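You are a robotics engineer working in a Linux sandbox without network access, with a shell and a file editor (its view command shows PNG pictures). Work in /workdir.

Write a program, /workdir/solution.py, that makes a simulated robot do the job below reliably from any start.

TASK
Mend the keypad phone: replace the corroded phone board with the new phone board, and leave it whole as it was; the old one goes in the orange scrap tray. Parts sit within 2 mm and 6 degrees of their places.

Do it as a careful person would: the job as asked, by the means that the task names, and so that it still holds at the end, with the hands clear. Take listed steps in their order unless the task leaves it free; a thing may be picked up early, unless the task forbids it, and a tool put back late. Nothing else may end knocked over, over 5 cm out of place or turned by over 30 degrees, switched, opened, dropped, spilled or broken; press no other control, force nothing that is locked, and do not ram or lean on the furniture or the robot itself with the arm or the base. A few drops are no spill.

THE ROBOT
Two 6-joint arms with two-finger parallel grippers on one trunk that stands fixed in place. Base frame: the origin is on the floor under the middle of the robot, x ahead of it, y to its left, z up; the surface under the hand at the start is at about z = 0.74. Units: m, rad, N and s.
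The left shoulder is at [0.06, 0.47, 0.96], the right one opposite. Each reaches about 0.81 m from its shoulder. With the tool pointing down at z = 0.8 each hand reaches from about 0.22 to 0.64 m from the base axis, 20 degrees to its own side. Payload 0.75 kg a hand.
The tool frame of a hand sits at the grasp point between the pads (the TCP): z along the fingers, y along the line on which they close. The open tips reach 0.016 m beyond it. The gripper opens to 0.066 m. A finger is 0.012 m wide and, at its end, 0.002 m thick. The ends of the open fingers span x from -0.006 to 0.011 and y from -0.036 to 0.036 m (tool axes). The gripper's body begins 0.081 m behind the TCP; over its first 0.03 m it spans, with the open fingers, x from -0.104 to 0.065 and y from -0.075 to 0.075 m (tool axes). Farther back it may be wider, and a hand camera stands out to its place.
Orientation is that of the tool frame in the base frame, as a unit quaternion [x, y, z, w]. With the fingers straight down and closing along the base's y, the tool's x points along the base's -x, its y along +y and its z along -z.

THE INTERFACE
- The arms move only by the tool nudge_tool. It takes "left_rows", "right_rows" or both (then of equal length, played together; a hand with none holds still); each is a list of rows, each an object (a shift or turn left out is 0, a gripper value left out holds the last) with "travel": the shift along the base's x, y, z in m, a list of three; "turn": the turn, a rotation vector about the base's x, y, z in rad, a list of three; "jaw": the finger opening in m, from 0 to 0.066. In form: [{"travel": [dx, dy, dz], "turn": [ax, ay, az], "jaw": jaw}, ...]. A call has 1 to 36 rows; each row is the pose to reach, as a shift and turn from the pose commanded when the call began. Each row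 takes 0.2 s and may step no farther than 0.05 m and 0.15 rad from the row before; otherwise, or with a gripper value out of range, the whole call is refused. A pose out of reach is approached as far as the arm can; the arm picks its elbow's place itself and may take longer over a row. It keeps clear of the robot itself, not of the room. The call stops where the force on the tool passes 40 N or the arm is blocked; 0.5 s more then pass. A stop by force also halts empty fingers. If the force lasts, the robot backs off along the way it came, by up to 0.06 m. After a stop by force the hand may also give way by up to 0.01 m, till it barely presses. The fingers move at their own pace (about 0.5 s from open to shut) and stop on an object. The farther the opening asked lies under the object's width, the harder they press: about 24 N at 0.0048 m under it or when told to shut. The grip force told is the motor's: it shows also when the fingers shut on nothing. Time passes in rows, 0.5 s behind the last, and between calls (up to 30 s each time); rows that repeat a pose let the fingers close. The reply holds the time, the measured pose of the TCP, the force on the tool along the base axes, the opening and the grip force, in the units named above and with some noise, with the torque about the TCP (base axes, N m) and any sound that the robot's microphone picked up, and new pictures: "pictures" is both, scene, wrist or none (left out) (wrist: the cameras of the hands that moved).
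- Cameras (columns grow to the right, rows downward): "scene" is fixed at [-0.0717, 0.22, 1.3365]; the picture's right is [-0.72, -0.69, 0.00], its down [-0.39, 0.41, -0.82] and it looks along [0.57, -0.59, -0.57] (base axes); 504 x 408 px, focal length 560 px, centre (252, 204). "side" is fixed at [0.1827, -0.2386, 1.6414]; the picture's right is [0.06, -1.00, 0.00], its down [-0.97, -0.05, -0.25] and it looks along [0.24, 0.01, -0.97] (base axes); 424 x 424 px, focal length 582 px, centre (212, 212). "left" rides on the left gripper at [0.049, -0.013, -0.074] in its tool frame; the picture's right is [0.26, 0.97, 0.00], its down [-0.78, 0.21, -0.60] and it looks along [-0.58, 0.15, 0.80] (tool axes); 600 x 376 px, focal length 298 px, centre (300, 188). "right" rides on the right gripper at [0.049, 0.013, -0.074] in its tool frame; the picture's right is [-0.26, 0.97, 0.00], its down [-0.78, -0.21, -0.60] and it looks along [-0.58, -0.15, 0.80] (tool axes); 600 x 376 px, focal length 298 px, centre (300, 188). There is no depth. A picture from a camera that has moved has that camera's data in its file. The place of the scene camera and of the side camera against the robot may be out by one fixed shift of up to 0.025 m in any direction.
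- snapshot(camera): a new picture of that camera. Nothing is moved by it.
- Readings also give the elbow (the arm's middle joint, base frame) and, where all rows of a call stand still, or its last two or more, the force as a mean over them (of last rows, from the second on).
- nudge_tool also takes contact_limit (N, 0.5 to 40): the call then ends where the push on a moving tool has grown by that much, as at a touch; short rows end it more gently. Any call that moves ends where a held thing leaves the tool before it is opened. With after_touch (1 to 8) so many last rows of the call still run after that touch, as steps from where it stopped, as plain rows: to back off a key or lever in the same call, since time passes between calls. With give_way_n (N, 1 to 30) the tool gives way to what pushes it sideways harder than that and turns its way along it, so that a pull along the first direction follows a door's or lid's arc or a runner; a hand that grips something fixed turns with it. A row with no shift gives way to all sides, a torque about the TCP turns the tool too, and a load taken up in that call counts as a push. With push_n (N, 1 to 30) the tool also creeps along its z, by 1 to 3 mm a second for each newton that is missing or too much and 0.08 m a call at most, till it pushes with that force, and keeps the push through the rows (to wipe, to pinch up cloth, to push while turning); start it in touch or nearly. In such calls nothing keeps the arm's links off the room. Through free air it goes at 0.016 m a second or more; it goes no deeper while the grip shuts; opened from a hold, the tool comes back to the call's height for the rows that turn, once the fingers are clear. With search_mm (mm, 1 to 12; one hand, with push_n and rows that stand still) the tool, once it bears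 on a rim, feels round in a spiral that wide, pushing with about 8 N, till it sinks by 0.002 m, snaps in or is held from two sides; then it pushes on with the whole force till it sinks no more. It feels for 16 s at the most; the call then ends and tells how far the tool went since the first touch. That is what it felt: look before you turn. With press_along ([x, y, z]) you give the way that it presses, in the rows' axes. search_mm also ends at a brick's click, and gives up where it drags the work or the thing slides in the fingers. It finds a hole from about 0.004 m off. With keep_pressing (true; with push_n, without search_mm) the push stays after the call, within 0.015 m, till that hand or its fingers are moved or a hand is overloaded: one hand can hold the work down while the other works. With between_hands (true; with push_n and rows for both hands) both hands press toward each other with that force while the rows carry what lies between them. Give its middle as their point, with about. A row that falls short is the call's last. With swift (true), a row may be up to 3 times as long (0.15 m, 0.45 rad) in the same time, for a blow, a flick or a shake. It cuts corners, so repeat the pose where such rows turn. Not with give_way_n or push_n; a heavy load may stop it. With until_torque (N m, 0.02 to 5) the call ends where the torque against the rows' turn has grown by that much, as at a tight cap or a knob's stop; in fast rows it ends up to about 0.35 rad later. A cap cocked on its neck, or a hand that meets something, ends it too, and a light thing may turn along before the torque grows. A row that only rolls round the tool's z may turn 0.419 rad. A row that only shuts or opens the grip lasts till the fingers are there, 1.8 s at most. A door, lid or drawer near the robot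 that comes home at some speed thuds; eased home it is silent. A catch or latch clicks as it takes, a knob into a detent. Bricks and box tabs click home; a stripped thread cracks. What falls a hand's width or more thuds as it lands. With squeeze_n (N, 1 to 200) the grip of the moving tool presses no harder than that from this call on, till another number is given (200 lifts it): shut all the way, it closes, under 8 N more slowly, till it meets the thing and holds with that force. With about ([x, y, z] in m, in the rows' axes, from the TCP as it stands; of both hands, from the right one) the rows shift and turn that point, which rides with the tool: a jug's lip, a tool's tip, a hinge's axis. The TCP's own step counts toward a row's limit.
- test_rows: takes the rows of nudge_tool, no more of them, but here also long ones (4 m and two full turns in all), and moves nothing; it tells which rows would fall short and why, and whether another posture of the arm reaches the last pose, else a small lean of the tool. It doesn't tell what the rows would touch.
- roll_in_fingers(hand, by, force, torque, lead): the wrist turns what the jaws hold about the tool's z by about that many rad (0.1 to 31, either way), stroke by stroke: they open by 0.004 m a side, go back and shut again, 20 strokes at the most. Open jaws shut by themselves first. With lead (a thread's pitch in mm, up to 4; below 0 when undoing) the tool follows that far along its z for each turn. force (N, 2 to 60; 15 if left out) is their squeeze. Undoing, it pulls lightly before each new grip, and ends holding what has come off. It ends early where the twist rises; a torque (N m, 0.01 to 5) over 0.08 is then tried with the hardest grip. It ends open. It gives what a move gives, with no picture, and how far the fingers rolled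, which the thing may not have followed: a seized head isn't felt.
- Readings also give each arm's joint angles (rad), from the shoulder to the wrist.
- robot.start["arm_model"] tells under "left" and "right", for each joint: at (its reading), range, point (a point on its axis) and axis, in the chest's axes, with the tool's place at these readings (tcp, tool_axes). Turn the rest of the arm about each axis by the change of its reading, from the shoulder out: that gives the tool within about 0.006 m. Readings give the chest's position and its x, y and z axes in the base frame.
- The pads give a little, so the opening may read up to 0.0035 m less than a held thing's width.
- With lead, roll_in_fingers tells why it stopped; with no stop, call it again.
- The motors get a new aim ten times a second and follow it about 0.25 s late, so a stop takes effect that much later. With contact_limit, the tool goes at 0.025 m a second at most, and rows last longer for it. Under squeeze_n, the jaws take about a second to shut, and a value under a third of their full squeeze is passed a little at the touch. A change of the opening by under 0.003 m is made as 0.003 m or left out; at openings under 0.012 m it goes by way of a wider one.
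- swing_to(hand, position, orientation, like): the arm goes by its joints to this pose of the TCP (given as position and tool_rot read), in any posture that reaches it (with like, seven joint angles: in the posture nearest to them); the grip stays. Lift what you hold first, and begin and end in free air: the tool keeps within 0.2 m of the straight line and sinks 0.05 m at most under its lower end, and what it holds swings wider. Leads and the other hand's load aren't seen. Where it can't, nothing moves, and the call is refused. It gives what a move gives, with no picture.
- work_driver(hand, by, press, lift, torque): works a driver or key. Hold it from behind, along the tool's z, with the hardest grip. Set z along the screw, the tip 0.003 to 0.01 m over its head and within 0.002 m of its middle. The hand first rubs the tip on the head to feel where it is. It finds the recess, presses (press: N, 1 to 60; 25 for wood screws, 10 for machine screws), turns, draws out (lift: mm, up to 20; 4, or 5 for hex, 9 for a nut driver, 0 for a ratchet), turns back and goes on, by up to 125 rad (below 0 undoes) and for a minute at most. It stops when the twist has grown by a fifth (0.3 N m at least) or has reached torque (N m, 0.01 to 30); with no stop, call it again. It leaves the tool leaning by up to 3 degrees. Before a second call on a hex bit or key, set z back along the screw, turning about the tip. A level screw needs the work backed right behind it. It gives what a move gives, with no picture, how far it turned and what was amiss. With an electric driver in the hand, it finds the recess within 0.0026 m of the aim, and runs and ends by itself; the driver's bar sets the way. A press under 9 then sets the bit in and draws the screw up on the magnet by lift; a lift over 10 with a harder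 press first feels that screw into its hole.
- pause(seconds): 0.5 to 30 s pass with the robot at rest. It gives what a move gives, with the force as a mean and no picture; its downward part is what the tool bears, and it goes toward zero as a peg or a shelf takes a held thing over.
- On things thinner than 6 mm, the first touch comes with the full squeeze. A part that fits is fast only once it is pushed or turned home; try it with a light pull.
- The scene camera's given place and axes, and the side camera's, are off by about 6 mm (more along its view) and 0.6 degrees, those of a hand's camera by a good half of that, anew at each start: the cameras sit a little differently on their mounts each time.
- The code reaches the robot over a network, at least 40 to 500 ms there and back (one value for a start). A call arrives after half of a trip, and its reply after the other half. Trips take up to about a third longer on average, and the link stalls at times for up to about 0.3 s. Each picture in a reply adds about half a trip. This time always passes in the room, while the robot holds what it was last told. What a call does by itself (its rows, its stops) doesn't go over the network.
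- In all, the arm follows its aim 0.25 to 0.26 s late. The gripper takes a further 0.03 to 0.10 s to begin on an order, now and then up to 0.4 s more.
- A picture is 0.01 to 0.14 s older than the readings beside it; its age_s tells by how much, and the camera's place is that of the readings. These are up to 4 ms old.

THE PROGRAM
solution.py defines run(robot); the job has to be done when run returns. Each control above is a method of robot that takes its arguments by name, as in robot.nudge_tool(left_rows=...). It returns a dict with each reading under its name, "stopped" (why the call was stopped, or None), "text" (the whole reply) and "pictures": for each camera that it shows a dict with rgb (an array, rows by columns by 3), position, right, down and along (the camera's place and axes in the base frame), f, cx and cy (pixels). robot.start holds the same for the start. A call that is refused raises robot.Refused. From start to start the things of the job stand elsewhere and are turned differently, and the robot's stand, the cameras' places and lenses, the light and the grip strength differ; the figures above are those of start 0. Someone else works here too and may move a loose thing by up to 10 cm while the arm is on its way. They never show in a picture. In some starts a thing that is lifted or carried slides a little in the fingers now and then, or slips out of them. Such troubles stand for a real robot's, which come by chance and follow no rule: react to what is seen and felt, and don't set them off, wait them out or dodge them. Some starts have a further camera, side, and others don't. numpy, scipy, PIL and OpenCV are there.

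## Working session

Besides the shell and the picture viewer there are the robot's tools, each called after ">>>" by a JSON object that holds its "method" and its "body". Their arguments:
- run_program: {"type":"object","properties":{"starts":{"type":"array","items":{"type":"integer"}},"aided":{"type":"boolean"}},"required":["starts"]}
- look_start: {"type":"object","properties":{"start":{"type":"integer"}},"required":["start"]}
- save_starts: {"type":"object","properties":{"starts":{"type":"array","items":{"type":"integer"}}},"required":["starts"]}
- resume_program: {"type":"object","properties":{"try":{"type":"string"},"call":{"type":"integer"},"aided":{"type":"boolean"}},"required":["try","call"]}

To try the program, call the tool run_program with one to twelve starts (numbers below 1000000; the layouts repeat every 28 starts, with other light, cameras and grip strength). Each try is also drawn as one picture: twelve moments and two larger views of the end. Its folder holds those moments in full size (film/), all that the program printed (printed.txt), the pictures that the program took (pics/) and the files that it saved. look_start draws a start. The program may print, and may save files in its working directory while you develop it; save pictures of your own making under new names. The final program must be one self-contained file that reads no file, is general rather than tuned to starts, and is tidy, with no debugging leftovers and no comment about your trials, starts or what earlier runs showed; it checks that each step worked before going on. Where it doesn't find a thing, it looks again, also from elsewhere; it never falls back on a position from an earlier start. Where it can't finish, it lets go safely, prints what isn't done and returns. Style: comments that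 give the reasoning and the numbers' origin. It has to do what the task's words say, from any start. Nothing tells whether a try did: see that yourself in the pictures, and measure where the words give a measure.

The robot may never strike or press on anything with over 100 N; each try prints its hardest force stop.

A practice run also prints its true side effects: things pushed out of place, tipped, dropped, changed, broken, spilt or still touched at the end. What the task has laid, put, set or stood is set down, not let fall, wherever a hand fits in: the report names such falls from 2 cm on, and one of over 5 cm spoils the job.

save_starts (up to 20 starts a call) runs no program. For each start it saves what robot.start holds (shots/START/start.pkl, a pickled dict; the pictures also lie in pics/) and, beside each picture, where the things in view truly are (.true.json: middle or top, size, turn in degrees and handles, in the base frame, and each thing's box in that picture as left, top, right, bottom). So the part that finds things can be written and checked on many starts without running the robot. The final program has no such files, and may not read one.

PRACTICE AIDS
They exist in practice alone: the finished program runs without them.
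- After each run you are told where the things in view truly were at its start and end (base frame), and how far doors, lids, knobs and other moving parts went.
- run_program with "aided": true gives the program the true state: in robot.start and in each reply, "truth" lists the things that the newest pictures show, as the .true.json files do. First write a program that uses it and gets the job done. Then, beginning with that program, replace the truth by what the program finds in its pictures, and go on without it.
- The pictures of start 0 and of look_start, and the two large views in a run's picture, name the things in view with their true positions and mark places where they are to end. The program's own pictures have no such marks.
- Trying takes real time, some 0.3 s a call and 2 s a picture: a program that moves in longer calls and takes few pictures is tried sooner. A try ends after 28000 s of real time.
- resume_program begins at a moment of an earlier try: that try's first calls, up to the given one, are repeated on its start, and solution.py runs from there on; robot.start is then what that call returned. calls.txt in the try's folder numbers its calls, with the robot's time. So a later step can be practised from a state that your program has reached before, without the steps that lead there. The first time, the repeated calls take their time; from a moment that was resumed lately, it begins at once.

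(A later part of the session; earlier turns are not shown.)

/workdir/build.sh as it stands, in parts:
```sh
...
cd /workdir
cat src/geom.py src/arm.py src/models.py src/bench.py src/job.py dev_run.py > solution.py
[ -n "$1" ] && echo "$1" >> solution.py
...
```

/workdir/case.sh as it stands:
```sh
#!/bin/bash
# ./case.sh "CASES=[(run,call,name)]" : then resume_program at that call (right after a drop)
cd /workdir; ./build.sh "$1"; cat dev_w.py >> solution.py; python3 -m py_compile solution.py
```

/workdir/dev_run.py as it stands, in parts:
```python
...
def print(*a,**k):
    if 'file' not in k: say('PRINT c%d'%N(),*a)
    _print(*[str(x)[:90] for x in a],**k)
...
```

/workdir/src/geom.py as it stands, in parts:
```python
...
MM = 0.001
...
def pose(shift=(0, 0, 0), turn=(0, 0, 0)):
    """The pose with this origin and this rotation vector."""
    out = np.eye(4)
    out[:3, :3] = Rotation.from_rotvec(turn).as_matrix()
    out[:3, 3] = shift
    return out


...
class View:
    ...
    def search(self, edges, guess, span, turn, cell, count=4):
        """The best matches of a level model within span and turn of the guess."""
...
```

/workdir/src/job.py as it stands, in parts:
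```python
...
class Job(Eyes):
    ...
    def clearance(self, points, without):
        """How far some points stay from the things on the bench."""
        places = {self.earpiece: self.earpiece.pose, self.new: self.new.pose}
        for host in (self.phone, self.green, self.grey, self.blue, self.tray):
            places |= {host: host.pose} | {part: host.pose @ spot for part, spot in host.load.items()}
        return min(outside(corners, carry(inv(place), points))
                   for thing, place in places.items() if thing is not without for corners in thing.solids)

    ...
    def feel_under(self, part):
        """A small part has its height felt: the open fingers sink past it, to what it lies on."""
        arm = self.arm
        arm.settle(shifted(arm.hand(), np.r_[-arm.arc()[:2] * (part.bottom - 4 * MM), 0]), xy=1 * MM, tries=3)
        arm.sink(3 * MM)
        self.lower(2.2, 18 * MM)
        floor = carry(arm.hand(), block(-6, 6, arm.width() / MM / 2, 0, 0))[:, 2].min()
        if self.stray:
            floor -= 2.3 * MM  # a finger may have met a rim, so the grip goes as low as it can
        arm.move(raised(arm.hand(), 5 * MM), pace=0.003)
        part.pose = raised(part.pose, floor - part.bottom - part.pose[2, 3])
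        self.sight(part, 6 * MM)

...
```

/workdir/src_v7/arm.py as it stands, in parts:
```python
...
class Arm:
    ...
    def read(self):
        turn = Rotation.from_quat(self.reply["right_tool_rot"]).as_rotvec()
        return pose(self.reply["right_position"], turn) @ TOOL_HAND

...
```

>>> {"method": "resume_program", "body": {"try": "055_start5", "call": 611}}

```text
start 5: the program ran to its end; ended at 1290 s after 336 calls; force stops 0; side effects: none; picture: runs/057_start5/film.png
truly, at the start (base frame, m): new phone board middle [0.414, -0.143, 0.755], turned -90.0 degrees; small phone screen middle [0.467, -0.245, 0.782], turned -90.0 degrees; black keypad middle [0.418, -0.245, 0.783], turned -90.0 degrees; red front cover middle [0.445, -0.245, 0.78], turned -90.0 degrees; scrap top [0.445, -0.05, 0.744], turned -90.0 degrees; woofer middle [0.315, 0.105, 0.756], turned -90.0 degrees; orange scrap tray middle [0.445, -0.05, 0.751], turned -90.0 degrees; woofer middle [0.405, 0.105, 0.756], turned -90.0 degrees; blue board rest middle [0.413, -0.143, 0.746], turned -90.0 degrees; tweeter middle [0.49, 0.105, 0.752], turned -90.0 degrees; grey front panel middle [0.405, 0.197, 0.748], turned -90.0 degrees; green parts rest middle [0.43, -0.425, 0.746], turned -90.0 degrees; grey parts rest middle [0.43, -0.35, 0.746], turned -90.0 degrees; phone holder middle [0.445, -0.245, 0.762], turned -90.0 degrees; phone leaflet middle [0.624, -0.252, 0.887], turned -89.0 degrees; brown speaker cabinet middle [0.405, 0.3, 0.771], turned -90.0 degrees
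truly, at the end (base frame, m): new phone board middle [0.414, -0.143, 0.755], turned -90.0 degrees; small phone screen middle [0.466, -0.245, 0.782], turned -90.0 degrees; earpiece middle [0.277, -0.31, 0.744], turned 173.0 degrees; black keypad middle [0.382, -0.351, 0.756], turned -90.0 degrees; red front cover middle [0.432, -0.424, 0.758], turned -90.0 degrees; corroded phone board middle [0.445, -0.245, 0.779], turned -90.0 degrees; scrap top [0.445, -0.05, 0.744], turned -90.0 degrees; grey parts rest middle [0.43, -0.35, 0.746], turned -90.0 degrees; phone holder middle [0.445, -0.245, 0.762], turned -90.0 degrees; green parts rest middle [0.43, -0.425, 0.746], turned -90.0 degrees; blue board rest middle [0.413, -0.143, 0.746], turned -90.0 degrees; woofer middle [0.315, 0.105, 0.756], turned -90.0 degrees; brown speaker cabinet middle [0.405, 0.3, 0.771], turned -90.0 degrees; grey front panel middle [0.405, 0.197, 0.748], turned -90.0 degrees; woofer middle [0.405, 0.105, 0.756], turned -90.0 degrees; phone leaflet middle [0.624, -0.252, 0.887], turned -89.0 degrees
['e hand bears on something', 'e hand bears on something', 'e hand bears on something', 'e hand bears on something', 'e hand bears on something', 'e hand bears on something', 'e hand bears on something', 'FAILED']
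calls 947 pics 46 459s
```

>>> {"method": "resume_program", "body": {"try": "055_start1", "call": 567}}

```text
start 1: the program ran to its end; ended at 1202 s after 188 calls; force stops 0; side effects: none; picture: runs/058_start1/film.png
truly, at the start (base frame, m): new phone board middle [0.511, -0.149, 0.755], turned -85.0 degrees; small phone screen middle [0.517, -0.245, 0.782], turned -90.0 degrees; black keypad middle [0.468, -0.245, 0.783], turned -90.0 degrees; red front cover middle [0.495, -0.245, 0.78], turned -90.0 degrees; scrap top [0.495, -0.05, 0.744], turned -90.0 degrees; grey parts rest middle [0.48, -0.35, 0.746], turned -90.0 degrees; woofer middle [0.365, 0.105, 0.756], turned -90.0 degrees; phone holder middle [0.495, -0.245, 0.762], turned -90.0 degrees; green parts rest middle [0.48, -0.425, 0.746], turned -90.0 degrees; woofer middle [0.455, 0.105, 0.756], turned -90.0 degrees; blue board rest middle [0.51, -0.149, 0.746], turned -85.0 degrees; orange scrap tray middle [0.495, -0.05, 0.751], turned -90.0 degrees; grey front panel middle [0.455, 0.197, 0.748], turned -90.0 degrees; phone leaflet middle [0.674, -0.244, 0.887], turned -91.0 degrees; tweeter middle [0.54, 0.105, 0.752], turned -90.0 degrees; brown speaker cabinet middle [0.455, 0.3, 0.771], turned -90.0 degrees
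truly, at the end (base frame, m): new phone board middle [0.511, -0.149, 0.755], turned -85.0 degrees; small phone screen middle [0.516, -0.245, 0.782], turned -90.0 degrees; earpiece middle [0.386, -0.249, 0.742], turned -90.0 degrees; black keypad middle [0.433, -0.353, 0.756], turned -89.0 degrees; red front cover middle [0.47, -0.424, 0.758], turned -89.0 degrees; scrap top [0.495, -0.05, 0.744], turned -90.0 degrees; phone holder middle [0.495, -0.245, 0.762], turned -90.0 degrees; grey parts rest middle [0.48, -0.352, 0.746], turned -89.0 degrees; blue board rest middle [0.51, -0.149, 0.746], turned -85.0 degrees; green parts rest middle [0.48, -0.425, 0.746], turned -90.0 degrees; orange scrap tray middle [0.495, -0.05, 0.751], turned -90.0 degrees; phone leaflet middle [0.674, -0.244, 0.887], turned -91.0 degrees; woofer middle [0.365, 0.105, 0.756], turned -90.0 degrees; brown speaker cabinet middle [0.455, 0.3, 0.771], turned -90.0 degrees; grey front panel middle [0.455, 0.197, 0.748], turned -90.0 degrees; woofer middle [0.455, 0.105, 0.756], turned -90.0 degrees
[]
calls 755 pics 22 255s
```

```bash
cd /workdir; grep -n -m1 "bears" runs/057_start5/out.txt; awk '/bears on/{n++} n<2' runs/057_start5/out.txt | grep -v "BAD" | tail -60 | cut -c1-175
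```

```text
73:PRINT c684 the hand bears on something
    deepen c658 [-0.3 -0.3 -0.7|-0.0 0.1 0.0] b 4.4
    jaws c660 [-0.1 0.4 -0.0|0.1 0.0 0.2] w 11.3 g 0.1 b 0.5
    move c661 let_go<set_down<lay_open [0.0 0.0 13.2|0.0 0.0 0.0] err [-0.9 -0.8 -1.0|-0.3 0.2 -0.4] b -1.4 w 11.3
    move c662 travel<turn_over<locate [0.0 0.0 33.8|0.0 0.0 0.0] err [-0.9 -0.5 -1.5|-0.2 0.2 0.0] b -1.8 w 11.3
    move c663 travel<turn_over<locate [0.0 0.0 10.0|0.0 0.0 0.0] err [-0.3 -0.5 -1.0|0.1 -0.1 -0.0] b -1.4 w 11.3
    move c666 travel<turn_over<locate [-3.7 -0.6 -8.9|0.6 -19.1 21.7] err [1.8 1.2 1.2|1.6 -0.1 -0.8] b -0.5 w 11.3
    move c667 grip<turn_over<locate [-7.5 -21.4 -13.9|29.9 0.2 6.1] err [1.5 1.1 0.8|0.0 0.4 0.2] b 0.7 w 25.3
  #7 c668 measure<spot<follow tipped earpiece 80 1.00  d [-5.8 -1.3 4.7|-0.0 -0.0 -1.5] hand [25.4 3.6 31.5|-49.3 -1.3 -171.6] sd [ 0.1s
    move c669 grip<turn_over<locate [0.0 19.2 -20.2|0.2 -0.4 -1.6] err [-0.8 -0.1 -0.1|0.3 0.2 0.2] b 0.6 w 25.3
  #8 c670 measure<spot<follow tipped earpiece 80 1.00  d [-0.6 1.5 -2.8|-0.0 -0.0 0.9] hand [6.6 -2.4 14.7|0.0 32.4 -0.8] sd [ 0.1s
    settle 2 calls [-3.1 -1.7 4.0|0.5 0.2 -0.7] -> [0.4 -0.0 0.7|0.1 -0.0 -0.0] b 0.8
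    settle 2 calls [-5.0 -1.4 0.0|0.0 0.0 0.0] -> [0.2 0.4 0.1|0.3 -0.3 -0.4] b -0.3
    sink c675 3.0 [-1.5 -0.4 -1.9|-0.0 0.6 -0.2] b 0.9
    deepen c676 [-0.3 0.1 -1.2|0.0 -0.0 0.1] b 0.9
    deepen c677 [-1.9 -0.1 -1.5|0.1 0.6 -0.1] b 0.2
    deepen c678 [-2.0 -0.3 -1.2|-0.2 0.2 0.7] b 0.1
    deepen c679 [-0.6 -0.1 -1.8|-0.1 0.3 -0.3] b 0.5
    deepen c680 [-0.3 0.1 -0.6|-0.1 0.1 0.0] b 3.2
    move c681 feel_under<grip<turn_over [0.0 0.0 5.0|0.0 0.0 0.0] err [0.4 0.5 0.0|0.1 -0.1 -0.0] b -1.3 w 25.3
  #9 c682 measure<spot<follow tipped earpiece 80 1.00  d [0.5 -0.1 0.0|-0.0 -0.0 0.5] hand [2.9 -0.6 9.6|-1.1 32.2 -1.3] sd [ 0.1s
  FELT -1.8 tipped earpiece
    move c683 grip<turn_over<locate [1.6 2.0 -5.8|-0.3 -1.4 0.9] err [0.3 1.2 1.1|0.4 -0.0 -0.2] b 1.9 w 25.3
PRINT c684 the hand bears on something
    jaws c686 [-0.0 0.1 0.1|0.1 -0.1 0.1] w 25.3 g 0.0 b 0.1
    move c687 travel<recover [0.0 0.0 63.4|0.0 0.0 0.0] err [0.9 0.1 1.5|-0.2 -0.3 0.1] b -1.7 w 25.3
    move c688 travel<recover [-0.9 -0.1 -1.5|-31.8 8.1 3.0] err [-0.0 0.1 -0.7|-0.4 -1.4 0.5] b -0.6 w 25.3
    move c689 travel<overlook<seek_by_change [0.0 0.0 120.7|0.0 0.0 0.0] err [-0.7 1.0 1.3|0.5 0.2 -0.1] b -1.4 w 25.3
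    move c690 travel<overlook<seek_by_change [0.0 0.0 10.0|0.0 0.0 0.0] err [0.3 0.1 0.7|0.0 -0.2 -0.1] b -0.9 w 25.3
    move c693 travel<overlook<seek_by_change [184.5 39.6 -16.3|-0.5 4.4 -11.8] err [0.2 -0.3 -0.9|-0.1 -0.3 -0.2] b -0.5 w 65.2
    settle 1 calls [2.3 0.6 2.3|0.1 -0.5 -0.7] -> [1.4 -0.3 1.0|-0.1 -0.3 -0.3] b 0.1
    move c696 travel<seek_by_change<seek [-166.1 -45.4 -87.8|0.3 0.0 -0.6] err [0.2 -0.1 -0.5|0.2 0.2 -0.0] b -0.2 w 65.2
    move c697 travel<seek_by_change<seek [-0.2 0.1 -19.5|-0.2 -0.2 0.0] err [-0.4 0.3 -0.2|0.0 -0.1 0.2] b 0.7 w 65.2
  #11 c698 seek_by_change<seek<visit tipped earpiece 80 1.00  d [-2.1 -0.1 0.5|-0.0 0.0 -89.7] hand [-1.6 21.9 76.3|0.1 -0.0 89.9] sd [ 0.1s
  #11 c698 seek_by_change<seek<visit tipped earpiece 80 1.00  d [-10.9 -1.7 -8.1|0.0 -0.0 -89.7] hand [-2.0 20.5 72.9|0.1 -0.0 90.0] sd [ 0.1s
  #11 c698 seek_by_change<seek<visit tipped earpiece 80 1.00  d [-31.3 -5.3 -29.1|0.0 -0.0 -89.8] hand [-2.6 18.0 67.0|0.1 -0.0 90.0] sd [ 0.1s
  #11 c698 seek_by_change<seek<visit standing earpiece 72 0.90  d [-3.6 -6.6 -2.6|0.0 0.0 90.0] hand [6.9 -13.2 67.5|-0.1 0.0 90.2] sd [ 0.1s
  #11 c698 measure<spot<land phone 28 0.97  d [-0.4 -2.4 0.5|0.0 0.1 -2.2] hand [-125.6 -67.5 79.8|-0.0 -0.7 2.1] sd [ 0.1s
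  HOLD tipped earpiece 0 [] first 13.0 best 29.1 [-147.0 -69.9 2.6|0.4 -0.6 -87.9] yaw 0 lean 0
    move c699 travel<visit<locate [0.0 0.0 10.0|0.0 0.0 0.0] err [-0.5 -0.1 -0.9|-0.2 0.1 -0.1] b -1.7 w 65.2
    move c702 travel<visit<locate [-22.1 -8.1 -21.3|-1.7 0.9 0.6] err [-1.1 0.1 0.5|-0.2 -0.1 0.1] b 1.0 w 65.2
  #12 c703 measure<spot<follow tipped earpiece 74 0.93  d [1.5 -1.2 -6.3|0.0 -0.0 0.5] hand [-1.5 0.1 74.0|0.1 -0.2 -0.4] sd [ 0.1s
    move c704 travel<turn_over<locate [-0.1 -1.5 -0.5|0.2 0.1 0.4] err [-0.6 -0.0 -0.7|-0.2 -0.1 0.2] b 0.4 w 65.2
    move c705 travel<turn_over<locate [0.6 0.0 -19.3|0.2 0.1 -0.2] err [-0.0 0.8 1.2|-0.0 -0.1 0.4] b 1.1 w 65.2
    move c706 grip<turn_over<locate [0.3 -21.6 -19.0|32.0 0.6 -0.4] err [0.9 -0.4 1.1|0.2 1.2 0.4] b 1.0 w 27.0
  #13 c707 measure<spot<follow tipped earpiece 80 1.00  d [-5.9 -2.7 8.3|-0.0 -0.0 0.5] hand [27.1 3.3 28.4|-1.2 32.2 -0.4] sd [ 0.2s
    move c708 grip<turn_over<locate [-3.8 21.1 -16.5|-0.2 -1.2 0.1] err [-0.7 0.8 0.2|0.4 0.4 0.0] b 1.7 w 23.9
  #14 c709 measure<spot<follow tipped earpiece 80 1.00  d [-1.1 0.9 -1.5|-0.0 -0.0 0.1] hand [6.2 -1.6 13.6|-0.4 32.4 -0.2] sd [ 0.1s
    settle 2 calls [-1.5 -1.3 3.4|0.4 0.4 -0.1] -> [-0.3 -0.1 0.7|0.2 -0.4 0.0] b 1.6
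    settle 3 calls [-5.3 -1.1 0.0|0.0 0.0 0.0] -> [-0.1 0.6 0.1|-0.1 0.0 -0.3] b -0.7
    sink c715 3.0 [-2.6 -0.5 -3.1|-0.2 0.6 0.3] b 0.4
    deepen c716 [-0.2 0.0 -1.1|0.1 -0.0 -0.2] b 0.5
    deepen c717 [-1.8 0.3 -1.0|0.1 0.6 -0.1] b 0.1
    deepen c718 [-1.1 -0.3 -1.9|-0.1 0.2 0.1] b 0.8
    deepen c719 [-1.0 -0.4 -0.9|-0.2 0.3 0.1] b 0.7
    deepen c720 [-1.9 -0.4 -1.9|-0.1 0.4 -0.0] b 0.8
    deepen c721 [-0.8 -0.0 -1.1|-0.0 0.1 0.1] b 3.4
    move c722 feel_under<grip<turn_over [0.0 0.0 5.0|0.0 0.0 0.0] err [0.3 0.7 -0.2|0.3 -0.1 0.1] b -0.9 w 23.9
  #15 c723 measure<spot<follow tipped earpiece 80 1.00  d [-0.3 -1.9 0.0|-0.0 -0.0 -0.7] hand [4.2 -2.1 7.9|-2.0 31.9 0.2] sd [ 0.1s
  FELT -3.2 tipped earpiece
    move c724 grip<turn_over<locate [2.1 3.4 -4.2|0.1 -1.8 -0.8] err [1.8 -0.0 0.1|0.0 0.0 0.0] b 1.3 w 23.9
```

```bash
cd /workdir && python3 - <<'E'
s=open('src/job.py').read()
old='''        if self.stray:
            floor -= 2.3 * MM'''
new='''        if self.stray and self.clearance(part.pose[:3, 3], self.stray) < 20 * MM:
            floor -= 2.3 * MM'''
assert old in s
open('src/job.py','w').write(s.replace(old,new))
E
./case.sh "CASES=[('055_start26',179,'keypad'),('055_start24',713,'earpiece'),('055_start5',611,'earpiece'),('055_start1',567,'earpiece'),('055_start11',717,'earpiece')]"
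```

```text
(no output)
```

>>> {"method": "resume_program", "body": {"try": "055_start5", "call": 611}}

```text
start 5: the program ran to its end; ended at 1163 s after 268 calls; force stops 0; side effects: none; picture: runs/059_start5/film.png
truly, at the start (base frame, m): new phone board middle [0.414, -0.143, 0.755], turned -90.0 degrees; small phone screen middle [0.467, -0.245, 0.782], turned -90.0 degrees; black keypad middle [0.418, -0.245, 0.783], turned -90.0 degrees; red front cover middle [0.445, -0.245, 0.78], turned -90.0 degrees; scrap top [0.445, -0.05, 0.744], turned -90.0 degrees; woofer middle [0.315, 0.105, 0.756], turned -90.0 degrees; orange scrap tray middle [0.445, -0.05, 0.751], turned -90.0 degrees; woofer middle [0.405, 0.105, 0.756], turned -90.0 degrees; blue board rest middle [0.413, -0.143, 0.746], turned -90.0 degrees; tweeter middle [0.49, 0.105, 0.752], turned -90.0 degrees; grey front panel middle [0.405, 0.197, 0.748], turned -90.0 degrees; green parts rest middle [0.43, -0.425, 0.746], turned -90.0 degrees; grey parts rest middle [0.43, -0.35, 0.746], turned -90.0 degrees; phone holder middle [0.445, -0.245, 0.762], turned -90.0 degrees; phone leaflet middle [0.624, -0.252, 0.887], turned -89.0 degrees; brown speaker cabinet middle [0.405, 0.3, 0.771], turned -90.0 degrees
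truly, at the end (base frame, m): new phone board middle [0.414, -0.143, 0.755], turned -90.0 degrees; small phone screen middle [0.466, -0.245, 0.782], turned -90.0 degrees; earpiece middle [0.332, -0.244, 0.742], turned 89.0 degrees; black keypad middle [0.382, -0.351, 0.756], turned -91.0 degrees; red front cover middle [0.432, -0.424, 0.758], turned -90.0 degrees; corroded phone board middle [0.445, -0.245, 0.779], turned -90.0 degrees; scrap top [0.445, -0.05, 0.744], turned -90.0 degrees; phone holder middle [0.445, -0.245, 0.762], turned -90.0 degrees; blue board rest middle [0.413, -0.143, 0.746], turned -90.0 degrees; grey parts rest middle [0.43, -0.35, 0.746], turned -90.0 degrees; green parts rest middle [0.43, -0.425, 0.746], turned -90.0 degrees; orange scrap tray middle [0.445, -0.05, 0.751], turned -90.0 degrees; woofer middle [0.315, 0.105, 0.756], turned -90.0 degrees; brown speaker cabinet middle [0.405, 0.3, 0.771], turned -90.0 degrees; phone leaflet middle [0.624, -0.252, 0.887], turned -89.0 degrees; grey front panel middle [0.405, 0.197, 0.748], turned -90.0 degrees
[]
calls 879 pics 34 315s
```

>>> {"method": "resume_program", "body": {"try": "055_start11", "call": 717}}

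```text
start 11: the program ran to its end; ended at 1241 s after 211 calls; force stops 0; side effects: none; picture: runs/060_start11/film.png
truly, at the start (base frame, m): new phone board middle [0.488, -0.155, 0.755], turned -95.0 degrees; small phone screen middle [0.467, -0.245, 0.782], turned -90.0 degrees; black keypad middle [0.418, -0.245, 0.783], turned -90.0 degrees; red front cover middle [0.445, -0.245, 0.78], turned -90.0 degrees; scrap top [0.445, -0.05, 0.744], turned -90.0 degrees; woofer middle [0.315, 0.105, 0.756], turned -90.0 degrees; orange scrap tray middle [0.445, -0.05, 0.751], turned -90.0 degrees; woofer middle [0.405, 0.105, 0.756], turned -90.0 degrees; blue board rest middle [0.487, -0.155, 0.746], turned -95.0 degrees; grey parts rest middle [0.43, -0.35, 0.746], turned -90.0 degrees; tweeter middle [0.49, 0.105, 0.752], turned -90.0 degrees; green parts rest middle [0.43, -0.425, 0.746], turned -90.0 degrees; phone holder middle [0.445, -0.245, 0.762], turned -90.0 degrees; grey front panel middle [0.405, 0.197, 0.748], turned -90.0 degrees; phone leaflet middle [0.63, -0.206, 0.887], turned -90.0 degrees; brown speaker cabinet middle [0.405, 0.3, 0.771], turned -90.0 degrees
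truly, at the end (base frame, m): new phone board middle [0.488, -0.155, 0.755], turned -95.0 degrees; small phone screen middle [0.466, -0.246, 0.782], turned -90.0 degrees; earpiece middle [0.334, -0.241, 0.742], turned 92.0 degrees; black keypad middle [0.383, -0.354, 0.756], turned -92.0 degrees; red front cover middle [0.432, -0.423, 0.758], turned -90.0 degrees; corroded phone board middle [0.445, -0.245, 0.779], turned -90.0 degrees; scrap top [0.445, -0.05, 0.744], turned -90.0 degrees; phone holder middle [0.445, -0.245, 0.762], turned -90.0 degrees; grey parts rest middle [0.43, -0.353, 0.746], turned -89.0 degrees; blue board rest middle [0.487, -0.155, 0.746], turned -95.0 degrees; green parts rest middle [0.43, -0.425, 0.746], turned -90.0 degrees; orange scrap tray middle [0.445, -0.05, 0.751], turned -90.0 degrees; woofer middle [0.315, 0.105, 0.756], turned -90.0 degrees; brown speaker cabinet middle [0.405, 0.3, 0.771], turned -90.0 degrees; grey front panel middle [0.405, 0.197, 0.748], turned -90.0 degrees; phone leaflet middle [0.63, -0.206, 0.887], turned -90.0 degrees
['ot seen under the fingers', 'ot seen under the fingers', 'not where it was set down']
calls 928 pics 32 193s
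```

```bash
cd /workdir && awk 'length>118{print FILENAME":"FNR": "length": "$0}' src/{geom,arm,models,bench,job}.py; cat src/{geom,arm,models,bench,job}.py > /tmp/all.py; python3 - <<'E'
import ast,re,collections
src=open('/tmp/all.py').read();t=ast.parse(src)
defs=[n.name for n in ast.walk(t) if isinstance(n,(ast.FunctionDef,ast.ClassDef))]
defs+=[x.id for n in t.body if isinstance(n,ast.Assign) for tt in n.targets for x in ast.walk(tt) if isinstance(x,ast.Name)]
defs+=[n.attr for n in ast.walk(t) if isinstance(n,ast.Attribute) and isinstance(n.ctx,ast.Store)]
uses=collections.Counter([n.id for n in ast.walk(t) if isinstance(n,ast.Name) and isinstance(n.ctx,ast.Load)]+[n.attr for n in ast.walk(t) if isinstance(n,ast.Attribute) and isinstance(n.ctx,ast.Load)])
print('unused',sorted({d for d in defs if not uses[d]}))
for f in ast.walk(t):
    if isinstance(f,ast.FunctionDef):
        st={n.id for n in ast.walk(f) if isinstance(n,ast.Name) and isinstance(n.ctx,ast.Store)}|{a.arg for a in f.args.args}
        ld={n.id for n in ast.walk(f) if isinstance(n,ast.Name) and isinstance(n.ctx,ast.Load)}
        if st-ld-{'_','self'}: print(f.name,st-ld-{'_','self'})
print([ (i+1,l.strip()) for i,l in enumerate(src.split('\n')) if re.search(r'start|trial|\brun\b|tried',l) and ('#' in l or '"""' in l)])
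print([f.name for f in ast.walk(t) if isinstance(f,ast.FunctionDef) and not ast.get_docstring(f)])
E
```

```text
src/arm.py:148: 125:                 leaning = shifted(goal @ at_mm(yaw=yaw * DEG), np.r_[0, 0, 0, angle * DEG * inward / np.linalg.norm(inward)])
src/models.py:38: 121:     return np.array([(x * (6 + 0.3 * z), side * (opening / MM / 2 + back * (2.1 + 0.41 * z)), z) for z in range(0, 37, 3)
src/models.py:233: 123:     edges = [box(-x, x, -y, y, height, EITHER, corner=0.2 * min(x, y), step=(2 * half - 0.4 * min(x, y)) / 20, sides=sides)
src/models.py:245: 119:     # A board can also be taken by the two bars that guide the screen, and the cover by the bridge between its windows.
src/models.py:253: 119:                   squeeze=15, guides=1.5, proud=1.2, slack=2.1, facing=math.pi, tint=(patch(2, 4.3, 10, 44.4), orange))
src/models.py:258: 133:                     holds=[(0, 0, 0, 0, 16)] + [(-0.8, y, 0, 90, 8) for y in (0, 6, -6)], squeeze=10, guides=2, proud=1.2, slack=1.6,
src/models.py:260: 119:     earpiece.least_share = 0.88  # three sides of the grille make 0.875 of its points, and many dark stripes have those
src/job.py:31: 128:         self.grey = Thing("grey rest", rest_edges(DARK, 100), (-100, 100, 15, 0, 12), tint=(patch(-95, 95, 11, 10), colourless))
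src/job.py:140: 123:         """Measure a thing again. Fallen on the holder, the earpiece may lie in deep shade; there the phone leads to it."""
src/job.py:143: 128:         if form.small and self.stray and outside(phone.corners, place[:3, 3]) < 10 * MM and self.spot(phone, doubt, span, turn):
src/job.py:200: 124:                         # Keys, rails and the leaflet have dark stripes like the earpiece's grille; the bare table has none.
src/job.py:244: 119:         level = next((z for z in levels if self.clearance(eye + sight * (self.table + z - eye[2]), self.stray) < 0), 0)
src/job.py:578: 119:             above = [carry(spot, other.corners) for other, spot in phone.load.items() if part is self.new is not other]
src/job.py:580: 126:             fit = self.match(part, edges, part.pose, spread(2, 0.3, 0.3, 2) if above else spread(2, 1, 2, 2), 3 * MM, 3 * DEG)
src/job.py:621: 120:             if np.all(abs(np.r_[off[:2] - arc[:2] * off[2], off[2:]]) < (0.5 * MM, 0.5 * MM, 3.5 * MM, *[1 * DEG] * 3)):
unused ['run']
[(349, '"""A step did not work; it may be tried again."""'), (611, '# The wrist camera in the hand frame; its true place is measured at each start.'), (958, '# From near by, a height that is 10 mm off changes the scale by a tenth, so three are tried.')]
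['at_mm', 'inv', 'carry', 'turn_of', 'yaw_of', 'six', 'edge_rows', 'ring', 'moved', 'raised', 'cover_edges', 'tray_edges', 'block', 'run', '__init__', 'project', 'shows', '__init__', '__init__', 'joints', 'read', 'hand', 'swing', 'width', 'force', 'stiction', 'inverse', 'move', 'relax', 'jaws', '__init__', '__init__', 'use_hold', '__init__', 'camera', '__init__', 'clear_left_arm', 'look_from', 'survey', 'level_by_phone', 'facing', 'see_seat', 'insert', 'bring', 'prepare', 'undone']
```

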